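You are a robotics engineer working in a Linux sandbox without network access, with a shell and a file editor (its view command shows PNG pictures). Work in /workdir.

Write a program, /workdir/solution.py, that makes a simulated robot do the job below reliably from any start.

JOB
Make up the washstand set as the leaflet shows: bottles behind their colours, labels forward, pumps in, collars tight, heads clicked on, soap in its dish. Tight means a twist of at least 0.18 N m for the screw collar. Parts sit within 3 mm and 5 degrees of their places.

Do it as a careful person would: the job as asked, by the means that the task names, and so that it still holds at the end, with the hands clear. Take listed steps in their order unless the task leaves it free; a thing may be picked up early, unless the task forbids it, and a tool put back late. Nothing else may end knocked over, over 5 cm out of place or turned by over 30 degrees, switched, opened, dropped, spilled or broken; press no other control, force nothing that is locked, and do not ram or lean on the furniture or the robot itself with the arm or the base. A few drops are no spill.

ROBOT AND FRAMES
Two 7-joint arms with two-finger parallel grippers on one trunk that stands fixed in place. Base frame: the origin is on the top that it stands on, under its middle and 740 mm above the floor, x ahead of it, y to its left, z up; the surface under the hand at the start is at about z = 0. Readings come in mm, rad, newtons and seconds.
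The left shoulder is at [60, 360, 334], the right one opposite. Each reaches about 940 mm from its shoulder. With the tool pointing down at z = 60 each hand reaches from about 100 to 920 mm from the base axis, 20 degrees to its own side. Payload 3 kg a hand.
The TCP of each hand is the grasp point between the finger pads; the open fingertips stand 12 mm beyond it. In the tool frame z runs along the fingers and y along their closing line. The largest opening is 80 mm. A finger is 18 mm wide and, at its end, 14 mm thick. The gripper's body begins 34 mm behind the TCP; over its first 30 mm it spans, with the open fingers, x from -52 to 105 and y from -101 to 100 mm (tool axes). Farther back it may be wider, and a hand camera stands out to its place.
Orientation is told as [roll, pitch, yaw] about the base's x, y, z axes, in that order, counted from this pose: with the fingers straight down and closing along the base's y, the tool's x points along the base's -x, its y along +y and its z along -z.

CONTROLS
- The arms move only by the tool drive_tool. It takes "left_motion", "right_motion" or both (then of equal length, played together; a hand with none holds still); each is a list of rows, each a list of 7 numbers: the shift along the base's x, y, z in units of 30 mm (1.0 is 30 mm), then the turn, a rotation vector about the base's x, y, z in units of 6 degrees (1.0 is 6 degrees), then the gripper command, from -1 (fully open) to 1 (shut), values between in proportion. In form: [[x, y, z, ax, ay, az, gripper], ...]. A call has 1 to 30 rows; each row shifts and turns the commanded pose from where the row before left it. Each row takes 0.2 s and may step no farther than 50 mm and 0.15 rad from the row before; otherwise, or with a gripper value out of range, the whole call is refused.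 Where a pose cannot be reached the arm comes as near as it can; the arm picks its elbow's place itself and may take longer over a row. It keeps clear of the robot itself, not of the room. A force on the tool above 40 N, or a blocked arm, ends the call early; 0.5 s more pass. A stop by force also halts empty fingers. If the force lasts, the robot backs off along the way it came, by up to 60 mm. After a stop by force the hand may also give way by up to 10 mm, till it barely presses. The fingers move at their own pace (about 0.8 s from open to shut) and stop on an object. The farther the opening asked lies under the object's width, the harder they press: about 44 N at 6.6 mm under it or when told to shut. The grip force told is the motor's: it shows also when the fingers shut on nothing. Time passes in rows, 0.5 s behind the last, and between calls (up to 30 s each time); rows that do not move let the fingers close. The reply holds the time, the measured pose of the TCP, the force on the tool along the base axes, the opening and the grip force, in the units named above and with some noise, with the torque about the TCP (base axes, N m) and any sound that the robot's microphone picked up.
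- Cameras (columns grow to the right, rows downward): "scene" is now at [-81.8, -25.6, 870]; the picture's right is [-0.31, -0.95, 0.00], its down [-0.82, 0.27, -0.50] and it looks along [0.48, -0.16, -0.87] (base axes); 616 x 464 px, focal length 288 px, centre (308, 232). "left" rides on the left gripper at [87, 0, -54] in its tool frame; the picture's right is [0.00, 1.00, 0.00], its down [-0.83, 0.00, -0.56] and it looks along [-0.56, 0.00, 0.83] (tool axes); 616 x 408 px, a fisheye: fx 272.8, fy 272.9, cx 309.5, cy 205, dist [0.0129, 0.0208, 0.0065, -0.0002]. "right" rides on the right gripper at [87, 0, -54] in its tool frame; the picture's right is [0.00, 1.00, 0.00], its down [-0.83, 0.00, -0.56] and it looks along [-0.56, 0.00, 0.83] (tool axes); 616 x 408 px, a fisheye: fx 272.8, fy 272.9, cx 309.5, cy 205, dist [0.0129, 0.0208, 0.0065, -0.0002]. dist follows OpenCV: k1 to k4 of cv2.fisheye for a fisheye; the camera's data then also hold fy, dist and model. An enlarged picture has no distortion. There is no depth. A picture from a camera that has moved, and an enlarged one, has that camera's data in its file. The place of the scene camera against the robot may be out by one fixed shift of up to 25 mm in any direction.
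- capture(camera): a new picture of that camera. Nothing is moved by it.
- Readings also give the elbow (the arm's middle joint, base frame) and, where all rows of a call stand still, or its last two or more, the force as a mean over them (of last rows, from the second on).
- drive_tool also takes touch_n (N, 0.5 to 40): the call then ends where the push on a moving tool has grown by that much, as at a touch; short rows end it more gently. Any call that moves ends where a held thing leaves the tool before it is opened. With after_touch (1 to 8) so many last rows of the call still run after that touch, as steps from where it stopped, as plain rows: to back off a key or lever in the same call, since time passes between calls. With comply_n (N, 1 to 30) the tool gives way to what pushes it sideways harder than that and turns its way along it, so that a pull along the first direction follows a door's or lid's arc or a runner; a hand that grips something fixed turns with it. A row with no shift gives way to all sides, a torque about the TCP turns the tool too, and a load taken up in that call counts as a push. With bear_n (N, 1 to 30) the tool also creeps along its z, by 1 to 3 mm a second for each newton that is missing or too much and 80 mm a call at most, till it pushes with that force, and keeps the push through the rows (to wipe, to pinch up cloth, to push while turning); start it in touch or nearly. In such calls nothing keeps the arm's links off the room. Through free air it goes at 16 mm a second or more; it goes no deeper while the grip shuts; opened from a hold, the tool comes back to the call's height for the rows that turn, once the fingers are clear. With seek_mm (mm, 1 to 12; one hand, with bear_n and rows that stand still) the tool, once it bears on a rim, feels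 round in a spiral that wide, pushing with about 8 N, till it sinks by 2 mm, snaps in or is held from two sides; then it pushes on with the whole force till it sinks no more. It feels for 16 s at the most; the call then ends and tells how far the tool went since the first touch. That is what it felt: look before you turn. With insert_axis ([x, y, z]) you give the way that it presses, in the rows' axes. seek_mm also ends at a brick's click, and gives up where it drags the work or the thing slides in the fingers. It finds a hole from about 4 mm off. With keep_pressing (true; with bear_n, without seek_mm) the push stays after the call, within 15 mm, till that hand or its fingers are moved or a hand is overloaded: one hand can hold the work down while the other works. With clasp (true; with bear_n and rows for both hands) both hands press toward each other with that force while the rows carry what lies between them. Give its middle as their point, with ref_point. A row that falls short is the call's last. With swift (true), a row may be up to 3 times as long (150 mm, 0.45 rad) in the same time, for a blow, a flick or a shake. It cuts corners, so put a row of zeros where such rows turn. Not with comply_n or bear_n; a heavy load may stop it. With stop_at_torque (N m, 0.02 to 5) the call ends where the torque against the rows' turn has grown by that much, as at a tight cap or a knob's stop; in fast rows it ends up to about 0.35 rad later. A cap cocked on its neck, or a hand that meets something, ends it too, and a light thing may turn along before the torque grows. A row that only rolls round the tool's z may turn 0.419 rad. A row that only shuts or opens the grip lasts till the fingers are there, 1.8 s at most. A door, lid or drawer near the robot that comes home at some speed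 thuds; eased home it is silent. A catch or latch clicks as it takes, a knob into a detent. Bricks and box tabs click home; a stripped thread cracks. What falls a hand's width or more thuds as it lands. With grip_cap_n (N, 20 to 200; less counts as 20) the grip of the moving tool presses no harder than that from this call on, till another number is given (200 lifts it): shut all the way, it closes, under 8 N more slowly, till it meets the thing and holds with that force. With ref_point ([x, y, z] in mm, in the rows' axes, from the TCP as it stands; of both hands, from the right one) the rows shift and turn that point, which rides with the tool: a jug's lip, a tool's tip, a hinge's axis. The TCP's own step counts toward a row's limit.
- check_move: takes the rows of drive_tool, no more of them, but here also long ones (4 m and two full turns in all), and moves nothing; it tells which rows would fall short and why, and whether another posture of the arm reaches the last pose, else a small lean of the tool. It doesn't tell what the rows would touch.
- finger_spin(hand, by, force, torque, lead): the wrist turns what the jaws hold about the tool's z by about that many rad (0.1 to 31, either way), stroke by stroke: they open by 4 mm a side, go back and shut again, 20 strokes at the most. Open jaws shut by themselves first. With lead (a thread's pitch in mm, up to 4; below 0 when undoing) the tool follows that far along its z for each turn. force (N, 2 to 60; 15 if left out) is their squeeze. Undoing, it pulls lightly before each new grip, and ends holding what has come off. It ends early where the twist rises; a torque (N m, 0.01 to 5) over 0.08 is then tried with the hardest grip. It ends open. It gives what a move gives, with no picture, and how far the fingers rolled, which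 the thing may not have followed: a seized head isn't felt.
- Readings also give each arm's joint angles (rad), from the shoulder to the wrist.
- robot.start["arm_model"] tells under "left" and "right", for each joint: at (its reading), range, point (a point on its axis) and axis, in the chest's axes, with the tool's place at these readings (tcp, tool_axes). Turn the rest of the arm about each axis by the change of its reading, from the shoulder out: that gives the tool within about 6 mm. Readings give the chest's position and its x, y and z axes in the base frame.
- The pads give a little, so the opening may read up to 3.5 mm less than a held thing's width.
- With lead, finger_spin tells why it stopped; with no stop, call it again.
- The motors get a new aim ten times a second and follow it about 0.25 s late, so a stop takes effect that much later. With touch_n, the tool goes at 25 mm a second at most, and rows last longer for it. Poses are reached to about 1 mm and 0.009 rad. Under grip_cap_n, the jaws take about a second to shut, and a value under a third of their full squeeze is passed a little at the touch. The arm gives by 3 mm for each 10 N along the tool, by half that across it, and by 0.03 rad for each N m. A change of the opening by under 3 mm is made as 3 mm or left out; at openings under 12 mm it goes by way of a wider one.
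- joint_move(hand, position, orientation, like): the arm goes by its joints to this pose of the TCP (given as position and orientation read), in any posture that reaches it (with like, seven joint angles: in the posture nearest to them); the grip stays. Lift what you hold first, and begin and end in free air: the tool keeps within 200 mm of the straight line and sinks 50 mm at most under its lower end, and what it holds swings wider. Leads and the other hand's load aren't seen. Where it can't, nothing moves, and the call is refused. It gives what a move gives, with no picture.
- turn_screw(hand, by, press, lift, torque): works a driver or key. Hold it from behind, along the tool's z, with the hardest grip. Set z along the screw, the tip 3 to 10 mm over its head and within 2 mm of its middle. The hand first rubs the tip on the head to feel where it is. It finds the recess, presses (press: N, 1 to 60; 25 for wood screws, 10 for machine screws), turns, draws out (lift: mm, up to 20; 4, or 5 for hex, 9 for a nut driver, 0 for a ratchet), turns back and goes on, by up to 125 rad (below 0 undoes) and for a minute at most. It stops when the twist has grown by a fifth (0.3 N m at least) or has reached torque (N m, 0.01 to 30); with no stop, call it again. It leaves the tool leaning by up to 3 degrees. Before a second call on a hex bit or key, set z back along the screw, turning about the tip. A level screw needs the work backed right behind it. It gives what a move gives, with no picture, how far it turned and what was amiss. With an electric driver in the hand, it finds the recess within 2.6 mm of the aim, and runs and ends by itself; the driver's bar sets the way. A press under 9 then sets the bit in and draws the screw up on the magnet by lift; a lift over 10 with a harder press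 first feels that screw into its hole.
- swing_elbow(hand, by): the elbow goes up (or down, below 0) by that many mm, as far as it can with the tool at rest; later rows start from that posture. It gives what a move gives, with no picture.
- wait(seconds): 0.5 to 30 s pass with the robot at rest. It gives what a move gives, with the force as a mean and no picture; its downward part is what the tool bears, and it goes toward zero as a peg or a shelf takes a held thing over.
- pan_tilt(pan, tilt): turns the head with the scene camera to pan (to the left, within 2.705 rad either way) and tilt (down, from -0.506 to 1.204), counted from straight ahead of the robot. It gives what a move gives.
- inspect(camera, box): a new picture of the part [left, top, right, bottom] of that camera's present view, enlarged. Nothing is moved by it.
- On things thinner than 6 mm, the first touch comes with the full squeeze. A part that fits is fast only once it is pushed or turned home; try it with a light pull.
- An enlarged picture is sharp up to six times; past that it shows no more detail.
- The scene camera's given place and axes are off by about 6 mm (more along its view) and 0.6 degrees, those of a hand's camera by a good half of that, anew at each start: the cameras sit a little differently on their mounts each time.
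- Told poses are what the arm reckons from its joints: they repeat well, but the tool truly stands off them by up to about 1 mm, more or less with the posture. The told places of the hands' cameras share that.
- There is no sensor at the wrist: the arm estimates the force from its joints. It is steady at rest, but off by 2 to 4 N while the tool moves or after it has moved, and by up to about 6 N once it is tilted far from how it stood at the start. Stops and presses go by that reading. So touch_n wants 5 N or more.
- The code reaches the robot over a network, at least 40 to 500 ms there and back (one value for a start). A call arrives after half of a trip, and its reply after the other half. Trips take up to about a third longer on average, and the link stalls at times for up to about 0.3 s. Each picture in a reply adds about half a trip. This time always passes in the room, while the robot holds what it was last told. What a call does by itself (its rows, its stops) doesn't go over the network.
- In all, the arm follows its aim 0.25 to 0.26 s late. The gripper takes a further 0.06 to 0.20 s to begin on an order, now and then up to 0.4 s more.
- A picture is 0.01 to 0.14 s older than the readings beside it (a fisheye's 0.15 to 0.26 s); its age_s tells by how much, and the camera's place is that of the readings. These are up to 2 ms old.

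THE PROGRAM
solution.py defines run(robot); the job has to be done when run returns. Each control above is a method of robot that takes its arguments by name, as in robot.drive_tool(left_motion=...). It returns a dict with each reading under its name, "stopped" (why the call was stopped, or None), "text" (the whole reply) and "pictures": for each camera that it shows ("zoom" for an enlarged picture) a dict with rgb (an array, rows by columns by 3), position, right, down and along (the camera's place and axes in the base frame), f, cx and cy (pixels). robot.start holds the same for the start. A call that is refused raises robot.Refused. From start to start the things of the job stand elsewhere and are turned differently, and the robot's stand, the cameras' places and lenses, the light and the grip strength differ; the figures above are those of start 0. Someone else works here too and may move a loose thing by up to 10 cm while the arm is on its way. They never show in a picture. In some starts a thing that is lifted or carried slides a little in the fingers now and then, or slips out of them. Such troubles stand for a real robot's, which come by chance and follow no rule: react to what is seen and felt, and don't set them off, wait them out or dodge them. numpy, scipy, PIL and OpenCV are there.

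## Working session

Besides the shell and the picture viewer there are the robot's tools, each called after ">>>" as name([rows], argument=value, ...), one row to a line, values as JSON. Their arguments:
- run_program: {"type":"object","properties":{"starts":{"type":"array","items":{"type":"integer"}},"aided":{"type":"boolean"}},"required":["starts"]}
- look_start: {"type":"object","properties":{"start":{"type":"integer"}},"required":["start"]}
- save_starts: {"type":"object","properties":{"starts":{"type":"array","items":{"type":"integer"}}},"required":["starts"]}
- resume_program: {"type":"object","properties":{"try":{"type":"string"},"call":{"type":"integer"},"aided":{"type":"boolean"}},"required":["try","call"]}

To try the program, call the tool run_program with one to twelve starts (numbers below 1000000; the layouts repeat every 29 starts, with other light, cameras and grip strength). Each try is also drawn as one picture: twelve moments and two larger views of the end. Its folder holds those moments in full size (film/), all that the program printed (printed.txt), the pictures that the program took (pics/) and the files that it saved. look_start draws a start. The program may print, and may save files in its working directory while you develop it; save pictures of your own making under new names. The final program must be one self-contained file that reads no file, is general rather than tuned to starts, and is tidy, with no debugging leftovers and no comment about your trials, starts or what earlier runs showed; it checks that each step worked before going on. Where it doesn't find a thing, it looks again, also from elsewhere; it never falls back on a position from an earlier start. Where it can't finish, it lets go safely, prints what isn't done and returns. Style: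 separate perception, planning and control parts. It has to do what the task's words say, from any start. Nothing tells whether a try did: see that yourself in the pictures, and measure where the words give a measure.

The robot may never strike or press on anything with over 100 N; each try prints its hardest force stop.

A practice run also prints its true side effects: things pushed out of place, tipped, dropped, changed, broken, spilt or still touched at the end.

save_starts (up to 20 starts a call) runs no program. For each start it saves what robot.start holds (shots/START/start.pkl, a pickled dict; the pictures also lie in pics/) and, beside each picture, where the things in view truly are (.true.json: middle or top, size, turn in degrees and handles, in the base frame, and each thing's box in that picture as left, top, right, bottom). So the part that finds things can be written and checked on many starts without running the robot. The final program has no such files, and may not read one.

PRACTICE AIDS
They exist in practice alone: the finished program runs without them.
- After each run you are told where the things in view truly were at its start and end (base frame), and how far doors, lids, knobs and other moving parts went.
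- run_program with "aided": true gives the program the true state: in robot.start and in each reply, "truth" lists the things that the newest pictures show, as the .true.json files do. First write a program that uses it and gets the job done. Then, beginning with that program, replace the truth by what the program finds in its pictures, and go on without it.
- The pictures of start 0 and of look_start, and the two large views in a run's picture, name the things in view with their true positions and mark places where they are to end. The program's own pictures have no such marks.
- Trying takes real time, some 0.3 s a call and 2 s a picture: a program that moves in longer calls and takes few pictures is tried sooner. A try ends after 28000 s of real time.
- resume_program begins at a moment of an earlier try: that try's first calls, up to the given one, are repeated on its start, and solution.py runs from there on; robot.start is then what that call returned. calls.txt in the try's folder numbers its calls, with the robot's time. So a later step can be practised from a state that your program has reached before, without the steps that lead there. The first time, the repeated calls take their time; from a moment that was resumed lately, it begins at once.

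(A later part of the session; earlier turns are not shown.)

```bash
cd /workdir && sed -n 1,400p src/p6_job.py
```

```text
# ======================================================================================
# The job
# ======================================================================================

TRIES = 4                    # of one step, before all is looked over anew
MISHAPS = 16                 # so often the work is taken up again


class Scout:
    """Moves the camera about and finds the things."""

    def __init__(self, robot):
        self.calibration = Calibration()
        self.arm = Arm(robot, self.calibration)
        self.scene = Scene()
        self.scene.add('left hand', PARKED_HAND, park_left_arm(robot))
        self.caddy = self.colours = None
        self.held = self.grasp = None        # the part in the fingers, and the tool's pose in that part's frame
        self.sweeps = 0
        self.empty_spots = []                # (colour, spot) for each spot that was examined in vain
        self.trail = []                      # the postures by which the arm came to where it is

    @property
    def load(self):
        return self.held and (self.grasp, self.held.shape.boxes)

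    def route_to(self, goal):
        """A route to a posture. If none starts from here, the empty hand first goes back the way it came."""
        arm, obstacles = self.arm, Obstacles(self.scene, self.held)
        try:
            return plan_route(obstacles, arm.joints, goal, arm.width, self.load)
        except NoWay:
            if self.held or not self.trail or abs(self.trail[-1] - arm.joints).max() > 0.1:
                raise
        return self.trail[:0:-1] + plan_route(obstacles, self.trail[0], goal, arm.width)

    def travel(self, tool, opening=None, onward=None):
        """Takes the hand to a pose, round or over what is in the way, and sets empty fingers to an opening.

        If the hand is to go straight on to another pose, the arm takes the posture that suits that one.
        """
        arm = self.arm
        joints, strain = posture_before(tool, onward)
        if opening is not None and opening < arm.opening:
            arm.grip(opening)
        try:
            if np.isinf(strain):
                raise NoWay('a pose is out of reach')
            route = self.route_to(joints)
            arm.follow(route)
            self.trail = route
        except Trouble:
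            self.scene.barred.append(tool)
            raise
        if opening is not None and opening > arm.opening:
            arm.grip(opening)

    def look_at(self, points, margin, **wishes):
        for _ in range(2):
            with suppress(NoWay):
                self.travel(plan_view(self.scene, self.arm.joints, points, **wishes), 80)
                return self.arm.zoom(points, margin)
        raise NoWay('the arm gets to no place to look from')

    def sweep(self):
        """Wide pictures of the whole table, each time from other places."""
        pictures, tools = [], survey_poses(self.sweeps)
        self.sweeps += 1
        for tool in np.array(tools)[np.isfinite(Obstacles(self.scene).costs(np.array(tools), 80, least=15))]:
            with suppress(Trouble):
                self.travel(tool, 80)
                pictures.append(self.arm.capture())
        if len(pictures) < 3:
            raise Trouble('the table cannot be looked over')
        return pictures

    def survey(self):
        """Looks over the table, forgets what is no longer in its place and searches for what is missing."""
        scene, first = self.scene, self.colours is None
        wide = self.sweep()
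        if first:
            self.find_fixtures(wide)
        else:
            self.follow_caddy(wide)
            scene.things = [thing for thing in scene.things
                            if not thing.kind or thing.seated or is_there(wide, thing)]
        if scene.missing(INSERTS, 'pale'):
            with suppress(Trouble):
                self.find_pumps()
        for kinds in ([BOTTLES], [SOAPS], [COLLARS, HEADS], [INSERTS]):
            for colour in kinds[0].colours:
                self.find_parts(wide, colour, kinds)
        if scene.bare is None:
            scene.bare = find_bare_table(wide, [thing for thing in scene.things if thing.kind or thing.colour])
        dbg_scene(self)

    def find_fixtures(self, wide):
        """Finds the leaflet, the caddy and the stand, calibrates the camera and reads the caddy's colours."""
        scene = self.scene
        self.calibration.wood = wood_tints(wide)
        scene.things = [thing for thing in scene.things if not thing.colour]
        found = []
        for name, shape, find in (('leaflet', LEAFLET, find_leaflet), ('caddy', CADDY, find_caddy),
                                  ('stand', STAND, find_stand)):
            score, pose = find(wide, scene.screens())
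            dbg(name, round(score, 2))
            if score < 0.5:
                raise Trouble(f'the {name} was not found')
            found.append(scene.add(name, shape, pose, 'pale'))
        leaflet, self.caddy, scene.stand = found
        wall = scene.add('wall', WALL, leaflet.pose, 'pale')
        close = self.measure_caddy(wide, mount_slack=(4, 4, 4, 0.008, 0.008, 0.008))
        leaflet.pose = wall.pose = fit_pose(wide, LEAFLET, 'pale', leaflet.pose, ON_TABLE,
                                            scene.screens(leaflet, wall), COARSE[2:] + FINE[:2]).pose
        self.colours = mark_colours(close, self.caddy)

    def measure_caddy(self, wide, mount_slack=None):
        """Looks at the caddy from all sides and fits its pose, with the camera's mount if that is given slack."""
        caddy, close = self.caddy, []
        for side in (170, 80, -10, -100):
            with suppress(Trouble):
                close.append(self.look_at(caddy.corners, 0, distance=250, leans=(0, 12),
                                          heading=azimuth_of(caddy.middle) + side * DEG))
        fit = fit_pose(close + wide, CADDY, 'pale', caddy.pose, (30, 30, 0.3, 0.002, 0.002, 0.3),
                       self.scene.screens(caddy), COARSE[1:] + FINE, mount_slack=mount_slack)
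        dbg('calibrated', fit.sharp, self.calibration.mount[:3, 3], rotation_vector(self.calibration.mount[:3, :3]) / DEG)
        if fit.sharp < max(0.6, 0.8 - 0.05 * self.sweeps) or len(close) < 2:
            raise Trouble('the caddy is not where it seemed to be')
        self.shift_caddy(flat_pose(*fit.pose[:2, 3], 0, yaw_of(fit.pose)))
        return close

    def shift_caddy(self, pose):
        """Notes a new pose for the caddy and for all that sits in it."""
        move = pose @ inverse(self.caddy.pose)
        for thing in self.scene.things:
            if thing.seated or thing is self.caddy:
                thing.pose = move @ thing.pose

    def follow_caddy(self, wide):
        """Makes sure that the caddy is still in its place, or else finds it again."""
        caddy, scene = self.caddy, self.scene
        fit = fit_pose(wide, CADDY, 'pale', caddy.pose, ON_TABLE, scene.screens(caddy), COARSE[2:] + FINE[:2])
        dbg('caddy again', round(fit.sharp, 2), round(distances(fit.pose, caddy.pose), 1))
        if fit.sharp < 0.5:
            score, pose = find_caddy(wide, scene.screens(caddy, *(thing for thing in scene.things if thing.kind)))
            if score < 0.3:
                raise Trouble('the caddy was not found')
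            self.shift_caddy(pose)
        if fit.sharp < 0.5 or distances(fit.pose, caddy.pose) > 7:
            self.measure_caddy(wide)

    def find_pumps(self):
        """Fits the pumps in their stand, and the stand to them."""
        scene, holes = self.scene, self.scene.holes()
        picture = self.look_at(np.array([hole[:3, 3] + 15 * UP for hole in holes]), 35, lowest=220)
        scene.things = scene.others(*(pump for pump in scene.loose(INSERTS) if pump.upright))
        fits = [fit_pose([picture], INSERT, 'pale', hole, resting_slack(INSERTS, hole, 0.3), scene.screens())
                for hole in holes]
        dbg('pumps', [round(float(fit.score), 2) for fit in fits])
        pumps = [scene.add_part(INSERTS, 'pale', fit.pose) for fit in fits if fit.score > SURE]
        if len(pumps) == 3:
            row = np.array([pump.pose[:2, 3] for pump in pumps])
            scene.stand.pose = flat_pose(*row.mean(0), 0, np.arctan2(*(row[2] - row[0])[::-1]))

    def find_parts(self, wide, colour, kinds):
        """Examines the spots of a colour in the wide pictures, new ones first, till these kinds are all found."""
        scene = self.scene

        def missing():
            return sum(max(0, scene.missing(kind, colour)) for kind in kinds)

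        def misses(spot):
            return sum(sought == colour and np.linalg.norm(spot - other) < 25 for sought, other in self.empty_spots)
        for height, radius in kinds[0].spots:
            spots = find_spots(wide, colour, height, radius, scene.fixed()) if missing() else []
            spots = sorted((spot for spot in spots if not scene.part_at(spot)), key=misses)
            for spot in spots[:missing() + min(2 + self.sweeps, 7)]:
                if missing() and not scene.part_at(spot):
                    with suppress(Trouble):
                        self.examine(spot, radius, colour, kinds, SURE if misses(spot) > 1 else CLEAR)
                    if not scene.part_at(spot):
                        self.empty_spots.append((colour, spot))

    def examine(self, spot, radius, colour, kinds, least=SURE):
        """Looks closely at a spot and notes the missing part that is there. A fallen one is seen from two sides."""
        scene, height = self.scene, spot[2]
        points, margin = spot + box_corners(box(radius, radius, height)), 70 if INSERTS in kinds else 35
        pictures = [self.look_at(points, margin)]
        spot = next((point for point in find_spots(pictures, colour, height, radius, scene.things)
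                     if np.linalg.norm(point - spot) < 1.5 * radius), spot)
        kind, fit = identify(pictures, kinds, colour, spot, level_at(spot, self.caddy), scene.screens())
        if fit.certain and tilt_of(fit.pose) > 20 * DEG:
            with suppress(Trouble):
                pictures.append(self.look_at(points, margin, heading=heading_of(self.arm.tool) + np.pi / 2))
                kind, fit = identify(pictures, kinds, colour, spot, level_at(spot, self.caddy), scene.screens())
        dbg('spot', colour, 0, spot, kind and kind.name, round(fit.score, 2), round(fit.sharp, 2), round(fit.seen, 2), kind and round(tilt_of(fit.pose) / DEG), kind and vs_truth(Thing(f'{colour} bottle' if kind is BOTTLES else kind.name, kind.shape, fit.pose, colour, kind), fit.pose))
        if fit.certain and fit.score > least and scene.missing(kind, colour) > 0:
            part = scene.add_part(kind, colour, fit.pose)
            if kind is BOTTLES:
                self.find_label(part, pictures)

    def look_at_sides(self, bottles, sides):
        patches = [side_patch(bottle, side) for bottle in bottles for side in sides]
        points = np.vstack([points[::5] for points, _ in patches])
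        normals = np.repeat([normal for _, normal in patches], len(points) // len(patches), 0)
        return self.look_at(points, 60, distance=240, leans=(-25, -12, 0, 50), normals=normals)

    def find_label(self, bottle, pictures):
        """Looks round a standing bottle till its label is found, and makes that side the front of its frame."""
        bottle.front_known = False
        with suppress(Trouble):
            while bottle.upright:
                signs = label_signs(pictures, bottle, self.scene.screens(bottle))
                side = label_side(signs)
                dbg('label', signs, side)
                if side is not None:
                    bottle.pose, bottle.front_known = bottle.pose @ flat_pose(0, 0, 0, side * np.pi / 2), True
                if side is not None or len(pictures) > TRIES:
                    return
                open_sides = np.flatnonzero(~(signs < 0.25))
                pictures.append(self.look_at_sides([bottle], open_sides if len(open_sides) else range(4)))


@dataclass
class Seat:
    """Where a part goes: a place in the frame of its host, met from above."""
    host: Thing
    position: np.ndarray
    facing: Thing                # the thing that gives the direction
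    rise: float                  # the part hangs clear this far above its goal
    catch: float                 # a part that stops higher than this above the goal has missed it
    marks: np.ndarray            # points of the host that the camera needs to see
    hosts: list                  # the things that the fingers work close to
    sources: list                # the things that may hold the part beforehand
    slant: float = 0.0           # the way up from the goal leans to the front by this much

    def goal(self):
        return flat_pose(*place(self.host.pose, self.position), yaw_of(self.facing.pose))

    def way(self):
        return UP - self.slant * self.facing.pose[:3, 1]

    def over(self, grasp):
        """The tool's pose when the part hangs clear of its goal."""
        return shifted(self.goal() @ grasp, self.rise * self.way())

    def landmarks(self):
        return place(self.host.pose, self.marks)

    def refit(self, picture, scene):
        """Fits the host anew. If it stands out too little for that, it follows a thing that it is joined to."""
        for least, thing in [(0.5, self.host)] + [(0, thing) for thing in self.hosts[::-1] or [self.host]]:
            slack = (3, 3, 0.3, 0.003, 0.003, 1e-4 if thing.kind in (INSERTS, COLLARS) else 0.02)
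            fit = fit_pose([picture], thing.shape, thing.colour, thing.pose, slack, scene.screens(thing),
                           COARSE[3:] + FINE)
            dbg('host', thing.name, 'score', round(fit.score, 2), 'sharp', round(fit.sharp, 2), 'seen', round(fit.seen, 2), 'moved', (fit.pose - thing.pose)[:3, 3], vs_truth(thing, fit.pose))
            if fit.sharp > 0.6 and fit.score > least:
                self.host.pose = shifted(self.host.pose, (fit.pose - thing.pose)[:3, 3] * (1, 1, 0))
                thing.pose = fit.pose
                return
        raise Trouble(f'the {self.host.name} is not where it was')


class Worker(Scout):
    """Takes parts up and puts them down."""

    def forget(self, *parts):
        self.scene.things = self.scene.others(*parts)

    def hover(self, tool, opening, height=HOVER):
        self.travel(raised(tool, height), opening, onward=tool)

    def reach_for(self, planner):
        """Takes the hand to above the grasp of the cheapest plan that the arm finds a way to. Tells that plan."""
        for _ in range(TRIES):
            plan = min(planner(), key=lambda plan: plan.cost, default=None)
            if plan is None:
                break
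            dbg('==', plan.part.name, 'cost', round(plan.cost, 1), 'lean', round(180 - tilt_of(plan.pick) / DEG), 't', self.arm.reading['t'], '' if plan.direct else 'DETOUR', 'CRAMPED' * plan.cramped)
            with suppress(NoWay):
                if plan.cramped:
                    self.confirm(plan.part, self.look_at(plan.part.corners, 15))
                self.hover(plan.part.pose @ plan.pick, min(80, plan.width + PICK_PLAY), plan.hover)
                return plan
        raise Trouble('a part cannot be gripped where it is')

    def confirm(self, part, picture):
        """Fits a loose part anew. It has to be about where it was; if it isn't seen, it is forgotten."""
        fit, before = fit_resting(picture, part, self.scene.screens(part)), copy.copy(part)
        dbg('take', part.name, 'score', round(fit.score, 2), 'sharp', round(fit.sharp, 2), 'seen', round(fit.seen, 2), 'moved', round(distances(fit.pose, part.pose), 1), vs_truth(part, fit.pose))
        part.pose = fit.pose
        moved = angle_between(part.pose, before.pose) > 12 * DEG or np.linalg.norm(part.middle - before.middle) > 8
        seen = fit.score > LIKELY and fit.sharp > (0.85 if moved else 0.6)
        if not seen or moved and part.kind is BOTTLES:
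            self.forget(part)
        if moved or not seen:
            raise Trouble(f'the {part.name} is not where it was')

    def descend(self, tool, part):
        """Lowers the open fingers round a part. A pose that they don't get to is shunned from then on."""
        with suppress(Trouble):
            touched = self.arm.feel(tool, step=5, force=8)
            if distances(self.arm.tool, tool) < (4 if touched else 6):
                return
        self.scene.barred.append(tool)
        raise Trouble(f'the hand did not get down to the {part.name}')

    def take(self, plan):
        """Looks at a part from above its grasp, grips it and lifts it. A fallen part is gripped gently, low down."""
        arm, part = self.arm, plan.part
        self.confirm(part, arm.zoom(part.corners, 15))
        tool = part.pose @ plan.pick
        arm.settle(raised(tool, plan.hover))
        self.descend(raised(arm.aim, -plan.hover), part)
        if table_gaps(tool[None], finger_boxes(arm.width))[0] < 2 and arm.feel(raised(arm.aim, -4), step=1.5):
            arm.glide(raised(arm.aim, 0.8))
        arm.grip(0, grip_cap_n=part.kind.squeeze if part.upright else min(part.kind.squeeze, 26))
        dbg('width', arm.width, plan.width, arm.reading['right_grip_force'])
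        if not -4 < arm.width - plan.width < 2.5:
            self.forget(part)
            raise Trouble(f'the grip missed the {part.name}')
        self.held, self.grasp = part, plan.put
        lifted = raised(arm.aim, plan.lift)
        arm.trace([raised(arm.aim, min(16, plan.lift))], step=4)
        arm.glide(lifted, step=12)

    def see_load(self, also=(), least=LIKELY):
        """Sees how the load sits in the fingers. Tells the picture, which shows some more points too, or None."""
        arm, part = self.arm, self.held
        if arm.width < 3:
            raise Trouble(f'the {part.name} has left the fingers')
        part.pose = arm.tool @ inverse(self.grasp)
        picture = arm.zoom(np.vstack([part.corners, *also]), 8)
        fit = fit_held(picture, part, self.grasp, self.scene.screens(part))
        dbg('held', part.name, 'score', round(fit.score, 2), 'sharp', round(fit.sharp, 2), 'seen', round(fit.seen, 2), 'slip', (inverse(part.pose) @ fit.pose)[:3, 3], round(angle_between(fit.pose, part.pose) / DEG, 1), vs_truth(part, fit.pose))
        if fit.score < least:
            return None
        part.pose, self.grasp = fit.pose, inverse(fit.pose) @ arm.tool
        return picture

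    def bring(self, tool, goal):
        """Takes the loaded hand to a pose on the load's way to a goal; straight there if that is near."""
        if distances(self.arm.tool, tool) > 90:
            self.travel(tool, onward=goal @ self.grasp)
        else:
            self.arm.glide(tool, step=12)

    def aim_load(self, seat):
        """Sees how the load sits in the fingers and where its seat is, till it hangs right above that.

        If the load stands out too little from what is behind it, the hand turns for another look.
        """
        arm, scene, poor = self.arm, self.scene, []
        for _ in range(TRIES + 1):
            over, obstacles = seat.over(self.grasp), Obstacles(scene, self.held, seat.hosts, seat.way())
            self.bring(peep_pose(obstacles, over, arm.width, self.load, seat.landmarks(), poor), seat.goal())
            picture = self.see_load(seat.landmarks(), SURE if len(poor) < 3 else LIKELY)
            if not picture:
                poor.append(arm.aim)
                continue
            seat.refit(picture, scene)
            if np.isinf(obstacles.costs((seat.goal() @ self.grasp)[None], arm.width, (0, seat.rise), -1.5)[0]):
                raise Trouble(f'the {self.held.name} sits badly in the fingers')
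            if distances(seat.over(self.grasp), over) < 10:
                arm.settle(seat.over(self.grasp))
                return
        raise Trouble(f'the {self.held.name} is not seen at rest in the fingers')

    def lower(self, rise, way=UP):
        """Lowers the load from so far above its goal till it touches. Tells how far above the goal it then is."""
        arm = self.arm
        bottom = shifted(arm.aim, -(rise + 4) * way)
        if not (rise > 40 and arm.feel(shifted(bottom, 30 * way), step=5)):
            arm.feel(bottom, step=2.5)
        return arm.tool[2, 3] - bottom[2, 3] - 4

    def grope(self, rise, catch, way=UP):
        """Lowers the load into a hole. If it stops above catch, it is lifted and tried a little aside, all round."""
        arm = self.arm
        height = self.lower(rise, way)
        over, rise = raised(arm.aim, 4), height + 4
        for angle in heading_of(over) + np.array((0, 180, 60, 240, 120, 300)) * DEG:
            dbg('touch at', round(height, 1))
            if height < catch:
                break
            arm.trace([raised(arm.aim, 4), shifted(over, 1.7 * turn(2, angle)[:, 0])], step=4)
            height = self.lower(rise)
        return height

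    def let_go(self, way=UP):
        """Opens the fingers a little and draws them off upward."""
        arm = self.arm
        if self.held:
            self.held.pose = arm.tool @ inverse(self.grasp)
        self.held = self.grasp = None
        if arm.opening == 0:
            arm.grip(min(80, max(arm.width, arm.gripped) + PUT_PLAY + 1))
        arm.glide(shifted(arm.aim, HOVER * way), step=10)
```

```bash
cd /workdir && sed -n 400,780p src/p6_job.py
```

```text
        arm.glide(shifted(arm.aim, HOVER * way), step=10)

    def put_aside(self, seat=None):
        """Puts the load down in the open, or a pump into the stand. If it may have rolled over, it is found anew."""
        arm, part, lift = self.arm, self.held, self.held.kind.lift
        for _ in range(TRIES):
            goal = plan_aside(self.scene, part, self.grasp, arm.width, seat)
            self.bring(raised(goal @ self.grasp, lift), goal)
            self.see_load()
            if distances(raised(goal @ self.grasp, lift), arm.tool) < 15:
                break
        arm.settle(raised(goal @ self.grasp, lift))
        dbg('aside', part.name, goal[:3, 3], round(tilt_of(goal) / DEG))
        self.grope(lift, 12)
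        self.let_go()
        part.pose = goal
        if tilt_of(goal) > DEG:
            self.forget(part)
            height, radius = part.kind.spots[0]
            self.examine(np.r_[place(goal, part.shape.bulk)[:2], height], radius, part.colour, [part.kind])

    def free_hand(self):
        """After a mishap, gets the hand empty and clear of the work."""
        arm = self.arm
        if self.held and arm.width > 3:
            with suppress(Trouble):
                arm.glide(raised(arm.aim, np.clip(270 - arm.aim[2, 3], 0, self.held.kind.lift)), step=8)
            for _ in range(2):
                with suppress(Trouble):
                    if self.held and arm.width > 3:
                        self.put_aside()
        part = self.held
        with suppress(Trouble):
            if part and arm.width > 3:
                arm.feel(raised(arm.aim, -arm.aim[2, 3]), step=5)
        with suppress(Trouble):
            if arm.opening == 0 or arm.aim[2, 3] < 200:
                self.let_go()
        self.forget(part)


# mm beside and above its goal, and degrees; collars and heads are set straight when they are fastened
SEATED_WITHIN = {BOTTLES: (4, 4, 3.5), INSERTS: (4, 3.5, 15), COLLARS: (7, 10, 20), HEADS: (4, 10, 15),
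                 SOAPS: (2.8, 3, 4)}


class Washstand(Worker):
    """Makes up the set, step by step."""

    def __init__(self, robot):
        super().__init__(robot)
        self.stacks = {pocket: [] for pocket in (0, 1, 2, 'dish')}      # the seated parts, from the lowest up

    def seat_for(self, kind, pocket):
        caddy, stack = self.caddy, self.stacks[pocket]
        if kind is SOAPS:
            rim = rectangle(*DISH[:2], 35, 24, LEDGE_TOP)[:, 0]
            return Seat(caddy, DISH, caddy, HOVER, 3, rim, [], [], slant=0.22)
        if kind is BOTTLES:
            middle = np.array((POCKET_X[pocket], POCKET_Y, POCKET_FLOOR))
            return Seat(caddy, middle, caddy, HOVER, 4, rectangle(*middle[:2], 40, 40, BLOCK_TOP)[:, 0], [], [])
        if kind is INSERTS:
            shoulders = rectangle(0, 0, 24, 24, 88)[:, 0]
            return Seat(stack[0], NECK_TOP * UP, caddy, 120, 3.5, shoulders, stack[:1], [self.scene.stand])
        stem = np.vstack([ring(4, z, 4) for z in (16, 25, 34)])
        if kind is COLLARS:
            return Seat(stack[1], (COLLAR_LOOSE - NECK_TOP) * UP, caddy, 52, 10, stem, stack[:2], [])
        marks = np.vstack([stem, ring(13, 5, 4)])
        return Seat(stack[1], (HEAD_HOME - NECK_TOP) * UP, caddy, 28, 10, marks, stack[:3], [])

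    def fetch(self, kind, colour, seat):
        """Takes up the part that goes most easily to the seat. One that can't go there well is first put aside."""
        def plans():
            direct = [plan for part in parts if part.upright and part.front_known
                      for plan in plan_transfers(scene, part, seat)]
            if any(plan.cost < DETOUR + 6 for plan in direct):
                return direct
            return direct + [plan for part in parts if not (direct and (kind is INSERTS or part in detoured))
                             for plan in plan_rescue(scene, part, seat.hosts + seat.sources)]
        scene, detoured = self.scene, []
        for _ in range(TRIES + 2):
            parts = scene.loose(kind, colour)
            if not parts:
                raise Trouble(f'no {colour} {kind.name} was found')
            if not parts[0].front_known:
                self.find_label(parts[0], [])
            try:
                plan = self.reach_for(plans)
            except Trouble:
                self.forget(*parts)
                raise
            self.take(plan)
            if plan.direct:
                return
            self.put_aside(seat)
            detoured.append(plan.part)
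        raise Trouble(f'the {kind.name} cannot be brought to its place')

    def look_into(self, seat, kind, colour):
        """The part that has been left or has fallen in a seat on a bottle, if there is one."""
        points = place(seat.goal(), box_corners(box(25, 25, (0, 30))))
        picture = self.look_at(points, 15, distance=170, lowest=230)
        if kind is HEADS and shows_stem(picture, seat.host):
            return None
        fits = [fit_pose([picture], kind.shape, colour, raised(seat.goal(), height) @ flat_pose(0, 0, 0, angle * DEG),
                         (3, 3, 3, 0.1, 0.1, 0.3 if kind.look_alike else 1e-4), self.scene.screens(), COARSE[2:] + FINE)
                for height in (0, 6) for angle in range(0, kind.look_alike or 1, 30)]
        best = max(fits, key=lambda fit: fit.score)
        dbg('in seat', kind.name, round(best.score, 2), round(best.sharp, 2), (best.pose - seat.goal())[:3, 3])
        return self.scene.add_part(kind, colour, best.pose) if best.certain else None

    def install(self, kind, pocket):
        """Sees that a part of this kind gets to its place, and checks that it is there."""
        seat, colour = self.seat_for(kind, pocket), self.colours[pocket] if kind is BOTTLES else kind.colours[0]
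        part = seat.hosts and self.scene.missing(kind, colour) > 0 and self.look_into(seat, kind, colour)
        if not part:
            self.fetch(kind, colour, seat)
            part = self.set_in(seat)
        if not part.fast:
            self.check_seat(part, seat, self.view_of(part))
        part.seated = True
        self.stacks[pocket].append(part)
        if part.fast:
            self.measure(self.view_of(part), part, seat.goal())

    def set_in(self, seat):
        """Sets the load in its seat, pushes a head home and lets go. Tells the part."""
        arm, kind = self.arm, self.held.kind
        part, snaps = self.held, arm.snaps
        for _ in range(2):
            self.aim_load(seat)
            height = self.grope(seat.rise, seat.catch, seat.way())
            if height < seat.catch:
                break
            arm.glide(shifted(arm.aim, (seat.rise - height) * seat.way()), step=10)
        else:
            raise Trouble(f'the {part.name} does not go into its place')
        if kind is HEADS and arm.snaps == snaps:
            push_home(arm)
        self.let_go(seat.way())
        part.fast = kind is HEADS and arm.snaps > snaps
        part.pose = raised(seat.goal(), 4 * (kind is HEADS and not part.fast))
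        return part

    def check_seat(self, part, seat, picture):
        """Makes sure that a part sits squarely in its place, in doubt by a second look. Unseen, it is forgotten."""
        def offsets(picture):
            with suppress(Trouble):
                if part.kind is SOAPS:
                    seat.refit(picture, self.scene)
            with suppress(Trouble):
                aside, above, *angles = self.measure(picture, part, seat.goal())
                return max(np.array((aside, above, max(np.abs(angles)) / DEG)) / SEATED_WITHIN[part.kind])
            return np.inf
        if offsets(picture) > 1:
            offset = offsets(self.look_over(part, crosswise=True))
            if np.isinf(offset):
                self.forget(part)
            if offset > 1:
                raise Trouble(f'the {part.name} does not sit well in its place')

    def look_over(self, part, crosswise=False):
        """An enlarged, slanting picture of a part in the set; if asked, across the present way of looking."""
        heading = heading_of(self.arm.tool) + np.pi / 2 if crosswise else None
        return self.look_at(part.corners, 25, distance=170, lowest=200, heading=heading, leans=(-15, -5))

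    def view_of(self, part):
        """An enlarged picture of a part in the set, from where the hand is."""
        corners = part.corners
        corners[:, 2] = np.maximum(corners[:, 2], part.pose[2, 3])
        return self.arm.zoom(corners, 15)

    def measure(self, picture, part, goal, sharp=0.55):
        """Fits a part in its place. Tells how far it is beside and above its goal, its tilt and its turn."""
        height, tilt = (0.5, 0.02) if part.fast else (3, 0.05)
        slack = (3, 3, height, tilt, tilt, 0.2 if part.kind.look_alike else 1e-4)
        fit = fit_pose([picture], part.shape, part.colour, part.pose, slack, self.scene.screens(part),
                       COARSE[2:] + FINE)
        shift, spin = (fit.pose - goal)[:3, 3], wrap(yaw_of(fit.pose) - yaw_of(goal)) * bool(part.kind.look_alike)
        dbg('check', part.name, 'score', round(fit.score, 2), 'sharp', round(fit.sharp, 2), 'seen', round(fit.seen, 2), 'shift', shift, 'tilt', round(tilt_of(fit.pose) / DEG, 1), 'spin', round(spin / DEG, 1), vs_truth(part, fit.pose))
        if fit.score < LIKELY or fit.sharp < sharp:
            raise Trouble(f'the {part.name} is not seen in its place')
        part.pose = fit.pose
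        return np.linalg.norm(shift[:2]), shift[2], tilt_of(fit.pose), spin

    def check_labels(self):
        """Looks at the bottles' fronts, where the arm can. A bottle that shows no label there counts as loose."""
        bottles = [self.stacks[pocket][0] for pocket in range(3)]
        try:
            picture = self.look_at_sides(bottles, [0])
        except Trouble:
            return
        for pocket, bottle in enumerate(bottles):
            sign = label_signs([picture], bottle, self.scene.screens(bottle))[0]
            dbg('front', bottle.name, sign)
            if sign < 0.25:
                bottle.seated = bottle.front_known = False
                self.stacks[pocket].clear()
                raise Trouble(f'the label of the {bottle.name} is not in front')

    def tighten(self, pocket):
        """Screws a collar down till it is tight and seen to be low. If it isn't, it is eased back and turned anew.

        The look may err a little, so it counts for less once the thread's whole length has been turned.
        """
        def tight():
            return flat_pose(*stack[1].pose[:2, 3], POCKET_FLOOR + COLLAR_TIGHT)

        def locate(height):
            fit = fit_pose([self.view_of(collar)], COLLAR, collar.colour, raised(tight(), height),
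                           (2, 2, 1.5, 0.02, 0.02, 1e-4), self.scene.screens(collar), COARSE[3:] + FINE)
            dbg('locate', round(fit.score, 2), round(fit.sharp, 2), round(fit.seen, 2), (fit.pose - raised(tight(), height))[:3, 3], vs_truth(collar, fit.pose))
            if fit.certain:
                collar.pose = fit.pose
                stack[1].pose = flat_pose(*collar.middle[:2], POCKET_FLOOR + NECK_TOP)
            return tight()

        arm, stack = self.arm, self.stacks[pocket]
        collar = stack[2]
        grasp, angle = plan_strokes(self.scene, stack, collar)
        dbg('strokes of', round(angle / DEG), 'lean', round(np.degrees(np.arctan2(grasp[2, 0], -grasp[2, 2]))))
        allowed = 1.2
        for attempt in range(TRIES):
            height = np.clip((collar.pose - tight())[2, 3], 0, COLLAR_LOOSE - COLLAR_TIGHT)
            self.hover(raised(tight() @ grasp, height), 46)
            self.descend(raised(tight() @ grasp, height), collar)
            twisted, whole_way = screw_down(arm, tight(), locate, grasp, angle, height, ease=attempt > 0)
            arm.glide(raised(arm.aim, HOVER), step=10)
            collar.pose = raised(tight(), 1.5)
            _, above, tilt, _ = self.measure(self.view_of(collar), collar, tight())
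            stack[1].pose = flat_pose(*collar.middle[:2], POCKET_FLOOR + NECK_TOP)
            if twisted and above < allowed and tilt < 6 * DEG:
                collar.fast = True
                return
            allowed = 2.6 if whole_way else allowed
        raise Trouble('the collar does not get tight')

    def regrip(self, stack, start, goal):
        """Grips the top part of a stack and leads it from one level pose to another."""
        arm, part = self.arm, stack[-1]
        grasp, width = plan_regrip(self.scene, stack, start, goal)
        self.hover(start @ grasp, min(80, width + PICK_PLAY))
        self.descend(start @ grasp, part)
        arm.grip(0, grip_cap_n=part.kind.squeeze)
        if arm.width < width / 2:
            raise Gone(f'the grip missed the {part.name}')
        shift, angle = (goal - start)[:3, 3], wrap(yaw_of(goal) - yaw_of(start))
        arm.trace([shifted(spun(start @ grasp, start[:3, 3], share * angle), share * shift)
                   for share in np.linspace(0, 1, 8)[1:]])

    def straighten(self, stack):
        """Sets a bottle upright by the top of its stack if it has been tipped and stays wedged in its pocket."""
        picture, top = self.look_at(stack[0].corners, 25, lowest=230), stack[-1]
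        move = lean_of(picture, stack[0], self.scene.screens(*stack))
        if move is not None:
            goal, grip = flat_pose(*top.pose[:3, 3], yaw_of(top.pose)), place(top.pose, top.kind.grip_height * UP)
            self.regrip(stack, shifted(goal, place(move, grip) - grip), goal)
            self.let_go()

    def press(self, stack):
        """Presses a head home from above with the fingertips, which push harder than any grip."""
        arm, opening = self.arm, 12
        tool = plan_press(self.scene, stack, opening)
        self.hover(tool, opening)
        arm.settle(raised(tool, HOVER))
        height = self.lower(HOVER)
        dbg('press from', round(height, 1), 'lean', round(180 - tilt_of(tool) / DEG))
        if abs(height) < 3.5:
            push_home(arm, quick_steps=(3, 5))
        arm.glide(raised(tool, HOVER), step=10)
        arm.grip(44)

    def click(self, pocket):
        """Turns the spout of a head on its pump to the front and presses the head home, as far as that is needed."""
        arm, stack = self.arm, self.stacks[pocket]
        head, snaps = stack[3], arm.snaps
        start, goal = (flat_pose(*head.pose[:3, 3], yaw_of(thing.pose)) for thing in (head, self.caddy))
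        if not self.points_forward(head) or tilt_of(head.pose) > 6 * DEG:
            self.regrip(stack, start, goal)
            self.let_go()
            head.pose = goal
            self.measure(self.view_of(head), head, goal)
        if not head.fast:
            self.press(stack)
        head.fast |= arm.snaps > snaps
        home = flat_pose(*goal[:2, 3], POCKET_FLOOR + HEAD_HOME, yaw_of(goal))
        head.pose = raised(home, 4 * (not head.fast))
        head.fast |= self.measure(self.view_of(head), head, home)[1] < 1
        if not self.is_done(head):
            raise Trouble('the spout does not point to the front' if head.fast else 'the head does not click on')

    def points_forward(self, head):
        return abs(wrap(yaw_of(head.pose) - yaw_of(self.caddy.pose))) < 2.6 * DEG

    def is_done(self, part):
        """Whether a part in the set needs no more work."""
        if part.kind is HEADS and not self.points_forward(part):
            return False
        return part.fast or part.kind not in (COLLARS, HEADS)

    def review(self):
        """Looks once more at the heads, in doubt twice, and at the soap. A soap that is amiss counts as loose."""
        for head in (self.stacks[pocket][-1] for pocket in range(3)):
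            for crosswise in (False, True):
                with suppress(Trouble):
                    self.measure(self.look_over(head, crosswise), head, head.pose, sharp=0.88)
                    if self.is_done(head):
                        break
            if not self.is_done(head):
                raise Trouble('a spout does not point to the front')
        dish = self.stacks['dish']
        picture, soap = self.look_over(dish[0]), dish.pop()
        soap.seated = False
        self.check_seat(soap, self.seat_for(SOAPS, 'dish'), picture)
        soap.seated = True
        dish.append(soap)

    def work(self):
        """Does, in the leaflet's order, all steps that are not done yet."""
        pockets = sorted(range(3), key=lambda k: radius_of(place(self.caddy.pose, (POCKET_X[k], POCKET_Y, 0))))
        for stack in filter(None, map(self.stacks.get, pockets)):
            with suppress(NoWay):
                self.straighten(stack)
        if not any(self.stacks.values()):
            for part in hemmed_in(self.scene, self.caddy):
                if plan_rescue(self.scene, part, []):
                    self.take(self.reach_for(lambda: plan_rescue(self.scene, part, [])))
                    self.put_aside()
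        for level, (kind, fasten) in enumerate(((BOTTLES, None), (INSERTS, None), (COLLARS, self.tighten),
                                                (HEADS, self.click))):
            if kind is INSERTS and not any(stack[1:] for stack in self.stacks.values()):
                self.check_labels()
            for pocket in pockets:
                stack = self.stacks[pocket]
                if len(stack) == level:
                    self.install(kind, pocket)
                try:
                    if not self.is_done(stack[level]):
                        fasten(pocket)
                except Gone:
                    self.forget(stack.pop())
                    raise
        if not self.stacks['dish']:
            self.install(SOAPS, 'dish')
        self.review()

    def undone(self):
        """The steps that are still open, in words."""
        steps = []
        for pocket in range(3):
            stack, name = self.stacks[pocket], self.colours[pocket] if self.colours else f'no. {pocket + 1}'
            for level, kind in enumerate((BOTTLES, INSERTS, COLLARS, HEADS)):
                if level >= len(stack) or not self.is_done(stack[level]):
                    steps.append(f'{kind.name} ({name})')
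        return steps + ['soap'] * (not self.stacks['dish'])

    def make_up(self):
        """Works till the set is done. After a mishap, or a computation that has failed, all is looked over anew."""
        with suppress(Trouble):
            self.arm.glide(raised(self.arm.tool, max(0, 380 - self.arm.tool[2, 3])))
        for _ in range(MISHAPS):
            try:
                self.survey()
                self.work()
                print('The washstand set is made up.')
                return
            except (Trouble, ValueError, IndexError) as trouble:
                print(f'Mishap: {trouble}.')
                dbg('TROUBLE', trouble)
                self.scene.barred.append(self.arm.aim)
                self.free_hand()
        print('Not done:', ', '.join(self.undone()) or 'the last look over the set')


def run(robot):
    Washstand(robot).make_up()
```

```bash
cd /workdir && cat src/p5_control.py; cat tmp/g1.py; cat dev/base.py
```

```text
# ======================================================================================
# Control
# ======================================================================================

TWIST = 0.33                 # N m: well over the asked twist, as the arm only estimates it
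SHORT_STROKE = 32 * DEG      # in a longer one, a collar that no longer turns could roll out from between the pads


def told_pose(reading, hand):
    rotation = Rotation.from_euler('xyz', reading[hand + '_orientation']).as_matrix() @ TOOL_DOWN
    return make_pose(reading[hand + '_position'], rotation)


def rows_between(start, goal, step, opening):
    """drive_tool's rows for a straight move in steps of at most so many mm."""
    shift = goal[:3, 3] - start[:3, 3]
    twist = rotation_vector(goal[:3, :3] @ start[:3, :3].T)
    count = int(max(1, np.ceil(np.linalg.norm(shift) / step), np.ceil(np.linalg.norm(twist) / 0.13)))
    grip = np.clip(1 - opening / 40, -1, 1)
    return [[float(value) for value in (*shift / count / 30, *twist / count / (6 * DEG), grip)]] * count


def park_left_arm(robot):
    """Lifts the left hand straight up, then draws it in high above the work. Tells where it ends."""
    start = told_pose(robot.start, 'left')
    lifted, parked = start.copy(), start.copy()
    lifted[2, 3] = max(start[2, 3], 420)
    parked[:3, 3] = LEFT_SHOULDER + 350 * unit((start[:3, 3] - LEFT_SHOULDER) * (1, 1, 0)) + 366 * UP
    rows = rows_between(start, lifted, 35, 80) + rows_between(lifted, parked, 35, 80)
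    reply = robot.start
    with suppress(robot.Refused):
        for first in range(0, len(rows), 30):
            reply = robot.drive_tool(left_motion=rows[first:first + 30])
            if reply['stopped']:
                break
    return make_pose(reply['left_position'])


class Arm:
    """Moves the right arm, takes pictures with its camera and keeps the newest readings."""

    def __init__(self, robot, calibration):
        self.robot, self.calibration = robot, calibration
        self.reading = dict(robot.start)
        self.lens = {key: value for key, value in robot.start['pictures']['right'].items() if key != 'rgb'}
        self.aim = self.tool         # the commanded pose
        self.opening = 80.0          # the commanded opening
        self.gripped = 0.0           # the width at which the fingers last came to rest
        self.snaps = 0               # so many have been heard

    @property
    def tool(self):
        return told_pose(self.reading, 'right')

    @property
    def joints(self):
        return np.array(self.reading['right_joint angles'])

    @property
    def width(self):
        return self.reading['right_grip_width']

    def call(self, control, **arguments):
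        try:
            reply = getattr(self.robot, control)(**arguments)
        except self.robot.Refused as refusal:
            raise Trouble(f'{control} was refused: {refusal}') from None
        self.reading.update(reply)
        self.snaps += 'snap' in reply['text']
        return reply

    def trace(self, poses, step=35, **options):
        """Moves the tool through the poses in straight lines. Tells whether it got through with no stop."""
        legs = list(zip([self.aim, *poses], [*poses, poses[-1]]))
        rows = [row for start, goal in legs for row in rows_between(start, goal, step, self.opening)]
        for first in range(0, len(rows), 30):
            reply = self.call('drive_tool', right_motion=rows[first:first + 30], **options)
            if reply['stopped']:
                self.aim = self.tool
                if ('force on the tool' if 'touch_n' in options else 'torque grew') not in reply['stopped']:
                    raise Trouble(f'the move was stopped: {reply["stopped"]}')
                return False
        self.aim = poses[-1]
        return True

    def glide(self, goal, step=35):
        """Moves the tool in a straight line through free air."""
        self.trace([goal], step)
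        if distances(self.tool, goal) > 12:
            self.aim = self.tool
            raise Trouble('the arm fell short')

    def feel(self, goal, step=3, force=7):
        """Moves the tool slowly in a straight line. Tells whether it touched something on the way."""
        return not self.trace([goal], step, touch_n=force)

    def settle(self, goal):
        """Glides to a pose and takes out what the arm then stands off it."""
        self.glide(goal)
        miss = goal[:3, 3] - self.tool[:3, 3]
        if np.linalg.norm(miss[:2]) > 0.5:
            self.glide(shifted(goal, miss))

    def grip(self, opening, **options):
        """Sets the fingers. Once they have let go of something, the commanded pose is taken from the readings."""
        held, self.opening = self.opening == 0, opening
        self.call('drive_tool', right_motion=rows_between(self.aim, self.aim, 1, opening), **options)
        self.gripped = self.width
        if held and opening:
            self.aim = self.tool

    def swing(self, joints):
        """Goes by the joints to a posture. If the robot finds no way for that, the tool is led along the same path."""
        path = arm_frames(np.linspace(self.joints, joints, 7))[0][1:]
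        goal = path[-1]
        orientation = Rotation.from_matrix(goal[:3, :3] @ TOOL_DOWN).as_euler('xyz')
        try:
            stopped = self.call('joint_move', hand='right', position=goal[:3, 3].tolist(),
                                orientation=orientation.tolist(), like=joints.tolist())['stopped']
        except Trouble:
            stopped = not self.trace(list(path), step=20)
        self.aim = goal
        if stopped or distances(self.tool, goal) > 12:
            self.aim = self.tool
            raise Trouble(f'the arm was stopped: {stopped}') if stopped else NoWay('the arm fell short')

    def follow(self, route):
        """Swings through the postures of a route, in pieces so short that the tool's path stays known.

        If the arm falls short, it goes back the way it came.
        """
        passed = []
        try:
            for start, goal in zip(route, route[1:]):
                ends = arm_frames(np.linspace(start, goal, 3))[0][:, :3, 3]
                bulge = np.linalg.norm(ends[1] - (ends[0] + ends[2]) / 2)
                if abs(goal - start).max() > 0.004:
                    for joints in np.linspace(start, goal, 2 + int(np.sqrt(bulge / 35)))[1:]:
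                        passed.append(self.joints)
                        self.swing(joints)
        except NoWay:
            for joints in reversed(passed):
                self.swing(joints)
            raise

    def as_picture(self, data):
        return Picture(data, self.calibration, (self.tool, hand_screens(self.width)))

    def capture(self):
        return self.as_picture(self.call('capture', camera='right')['pictures']['right'])

    def zoom(self, points, margin):
        """An enlarged picture of the points, with so many mm around them."""
        camera = self.tool @ CAMERA_IN_TOOL @ self.calibration.mount
        local = place(inverse(camera), points)
        pixels = to_pixels(self.lens, local)
        middle = (pixels.min(0) + pixels.max(0)) / 2
        half = np.ptp(pixels, axis=0).max() / 2 + margin * self.lens['f'] / np.linalg.norm(local, axis=1).min()
        half = np.clip(half, 40, 200)
        middle = np.clip(middle, half, np.array([616, 408]) - half)
        box_ = [int(value) for value in (*middle - half, *middle + half)]
        return self.as_picture(self.call('inspect', camera='right', box=box_)['pictures']['zoom'])


def screw_down(arm, tight, locate, grasp, angle, height, ease):
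    """Turns a collar clockwise stroke by stroke, from a height above its tight pose.

    The open fingers are round the collar before and after. The squeeze is so light that they slip before the
    thread comes to harm. As the bottle wanders in its pocket, locate tells that pose anew now and then.
    With ease, the collar is first turned back by a stroke. Tells whether the twist, which is only estimated,
    has ended several strokes in a row, and whether the thread's whole length was turned.
    """
    def hand(above, turned):
        return raised(tight, above) @ flat_pose(0, 0, 0, -turned) @ grasp

    def arc(start, end, step=0.125):
        return np.linspace(start, end, 2 + int(abs(end - start) / step))[1:]

    if ease:
        arm.trace([hand(height, turned) for turned in arc(0, angle)])
        arm.grip(0, grip_cap_n=42)
        arm.trace([hand(height, turned) for turned in arc(angle, 0)])
        arm.grip(44)
    loose, thread = (2 * np.pi * min(height + more, COLLAR_LOOSE - COLLAR_TIGHT - 0.2) / THREAD_PITCH + ease * angle
                     for more in (-0.6, 1.3))
    total = stops = 0
    for count in itertools.count(1):
        span = min(angle, max(SHORT_STROKE, 0 if stops else loose - total))
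        turns = np.r_[0, arc(0, span, 2 * DEG if stops else 0.125)]
        heights = np.maximum(0, height - THREAD_PITCH * turns / (2 * np.pi))
        arm.grip(0, grip_cap_n=np.interp(total - thread, (2 * np.pi, 5 * np.pi), (27, 42)))
        if not 28 < arm.width < 35:
            raise (Gone if arm.width < 26 else Trouble)('the grip missed the collar')
        through = arm.trace([hand(*pair) for pair in zip(heights[1:], turns[1:])], stop_at_torque=TWIST)
        turned = wrap(heading_of(hand(0, 0)) - heading_of(arm.tool))
        height, total = np.interp(turned, turns, heights), total + max(turned, 5 * DEG)
        stops = 0 if through else stops + 1
        dbg_stroke(arm, tight, total, turned, through, hand(height, turned))
        arm.grip(44)
        if stops >= (3 if total > thread else 7) or total > thread + 7 * np.pi:
            return stops >= 3, total > thread
        arm.trace([hand(height, back) for back in arc(turned, 0)])
        if count % 2 == 0:
            tight = locate(height)
            arm.settle(hand(height, 0))


def push_home(arm, quick_steps=()):
    """Pushes a head down ever harder till a step after its snap, and takes the load off again.

    The arm gives aside under the load, which would cock the head, so each step takes that out. The push ends early
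    if the tool sinks so far that the fingers must be sliding. If the robot stops it, quick pushes along the same
    line follow, one for each of the step lengths.
    """
    def sunk(pose):
        return start[2, 3] - pose[2, 3]

    def ease():
        if not arm.reading['stopped']:
            arm.trace([raised(start, -sunk(arm.tool))], step=4)
    start, deepest, snaps = arm.tool, arm.aim, arm.snaps
    with suppress(Trouble):
        last = False
        while not last and sunk(deepest) < 28 and sunk(arm.tool) < 9:
            last = arm.snaps > snaps
            deepest = shifted(arm.aim, (start - arm.tool)[:3, 3] * (1, 1, 0) - 2 * UP)
            arm.trace([deepest, deepest])
            dbg_push(arm, start, deepest)
    for step in quick_steps:
        if arm.snaps == snaps and sunk(arm.tool) < 9:
            ease()
            with suppress(Trouble):
                arm.trace([shifted(start, 1.3 * (deepest - start)[:3, 3])], step)
            dbg_push(arm, start, deepest)
    ease()
exec(open('dev/base.py').read())
def built(k,level=4):
    sc=Scene(); sc.things=[t for t in true_things(layout(k)) if not t.kind]; sc.foot=sc.things[-2]; cad=next(t for t in sc.things if t.name=='caddy'); st=[]
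    for x in POCKET_X:
        st.append([sc.add_part(kind,'x',cad.pose@flat_pose(x,POCKET_Y,POCKET_FLOOR+h)) for kind,h in ((BOTTLES,0),(INSERTS,NECK_TOP),(COLLARS,COLLAR_TIGHT),(HEADS,HEAD_HOME))[:level]])
    return sc,cad,st
if __name__=='__main__':
  for k in range(29):
    sc,cad,st=built(k); w=Washstand.__new__(Washstand); w.caddy=cad; w.stacks={'dish':[]}; seat=w.seat_for(SOAPS,'dish'); soap=Thing('soap',SOAP,flat_pose(0,0),'pink',SOAPS); g=grasps_of(SOAPS)
    c=put_costs(sc,soap,g,seat)+g.costs; out=f'{k} dish r{radius_of(seat.goal()[:3,3]):.0f} soap {c.min():.1f} n{np.isfinite(c).sum()} |'
    sc,cad,st=built(k,3)
    for s in st:
        try: gr,a=plan_strokes(sc,s,s[2]); out+=f' r{radius_of(s[2].middle):.0f}:{a/DEG:.0f}/l{180-tilt_of(gr)/DEG:.0f}'
        except Trouble: out+=f' r{radius_of(s[2].middle):.0f}:NONE'
    if min(radius_of(seat.goal()[:3,3]),*[radius_of(s[2].middle) for s in st])<265 or c.min()>9: print(out,flush=True)
import sys,pickle,json,glob,os,time; sys.path.insert(0,'.')
for f in sorted(glob.glob('src/p*.py'),key=lambda f:f.split('/')[1].split('_')[0]): exec(compile(open(f).read(),f,'exec'))
from mont import mont
np.set_printoptions(precision=2,suppress=True,linewidth=200)
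def layout(s):
    T={}
    for c in ('scene','left','right'):
        j=json.load(open(f'shots/{s}/pics/000_{c}.true.json')); j=j if isinstance(j,list) else j.get('things',j)
        for t in j: T[(t['name'],tuple(t['centre']))]=t
    return list(T.values())
def true_pose(t):
    n=t['name']; x,y,z=t['centre']; a=t['yaw']*DEG
    if 'pump head' in n: return flat_pose(x-11.5*np.sin(a),y+11.5*np.cos(a),z-12,a)
    if 'insert' in n: return flat_pose(x,y,z+35.5,a)
    return flat_pose(x,y,t['foot_top_z'][0],a)
def true_things(ts):
    out=[]
    for t in ts:
        n=t['name']; T=true_pose(t)
        if 'caddy' in n: out.append(Thing('caddy',CADDY,T,'pale'))
        elif 'bottle' in n: out.append(Thing(n.split()[0]+' bottle',BOTTLE,T,n.split()[0],BOTTLES))
        elif 'insert' in n: out.append(Thing('pump',INSERT,T,'pale',INSERTS))
        elif 'collar' in n: out.append(Thing('collar',COLLAR,T,'black',COLLARS))
        elif 'pump head' in n: out.append(Thing('head',HEAD,T,'black',HEADS))
        elif 'soap' in n: out.append(Thing('soap',SOAP,T,'pink',SOAPS))
        elif 'leaflet' in n: out+=[Thing('leaflet',LEAFLET,T),Thing('wall',WALL,T)]
    ins=[t for t in out if t.kind is INSERTS]
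    if len(ins)==3: out.append(Thing('stand',STAND,flat_pose(*np.mean([t.pose[:2,3] for t in ins],0),0,yaw_of(ins[0].pose))))
    return out+[Thing('mast',MAST,np.eye(4)),Thing('arm foot',ARM_FOOT,flat_pose(*SHOULDER[:2])),Thing('arm foot',ARM_FOOT,flat_pose(*LEFT_SHOULDER[:2]))]
def dbg(*a): print(*a)
def load(run):
    run=glob.glob(f'runs/{int(run):03d}_*')[0] if str(run).isdigit() else run
    L=pickle.load(open(run+'/log.pkl','rb'))
    for n,k,r in L:
        if isinstance(r,dict):
            for v in (r.get('pictures') or {}).values(): v['rgb']=cv2.imdecode(np.frombuffer(v['rgb'],np.uint8),1)
    return L
def pictures_of(L,cal):
    st={}; out=[]
    for i,(n,k,r) in enumerate(L):
        if not isinstance(r,dict): continue
        st.update(r)
        if n in('capture','inspect'):
            p=Picture(list(r['pictures'].values())[0],cal,(told_pose(st,'right'),hand_screens(st['right_grip_width']))); p.truth=r.get('truth'); p.call=i; p.st=dict(st); out.append(p)
    return out
def overlay(p,shape,pose,col=(0,0,255),im=None,blockers=()):
    im=p.rgb[...,::-1].copy() if im is None else im
    pts,_,_=outline(p,shape,pose,400); pts=pts[p.shows(pts,blockers)]
    for u,v in p.project(pts): cv2.circle(im,(int(round(u)),int(round(v))),0,col,-1)
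    return im
def cal_of(d):
    import re
    L=load(d); cal=Calibration(); P=pictures_of(L,cal); cal.wood=wood_tints(P[:8])
    txt=open(d+'/dbg.txt').read() if os.path.exists(d+'/dbg.txt') else open(d+'/printed.txt').read()
    m=re.search(r'calibrated \S+ \[(.*?)\] \[(.*?)\]',txt); cal.mount=make_pose(np.array(m[1].split(),float),from_rotation_vector(np.array(m[2].split(),float)*DEG))
    return L,P,txt
def calls_of(txt,word):
    import re
    return [int(x) for x in re.findall(r'\[(\d+)\] '+word,txt)]
def nearest_truth(p,key,point=None):
    point=p.hand[0][:3,3] if point is None else point
    return min([t for t in p.truth if key in t['name']],key=lambda t:np.linalg.norm(np.array(t['centre'])-point))
```

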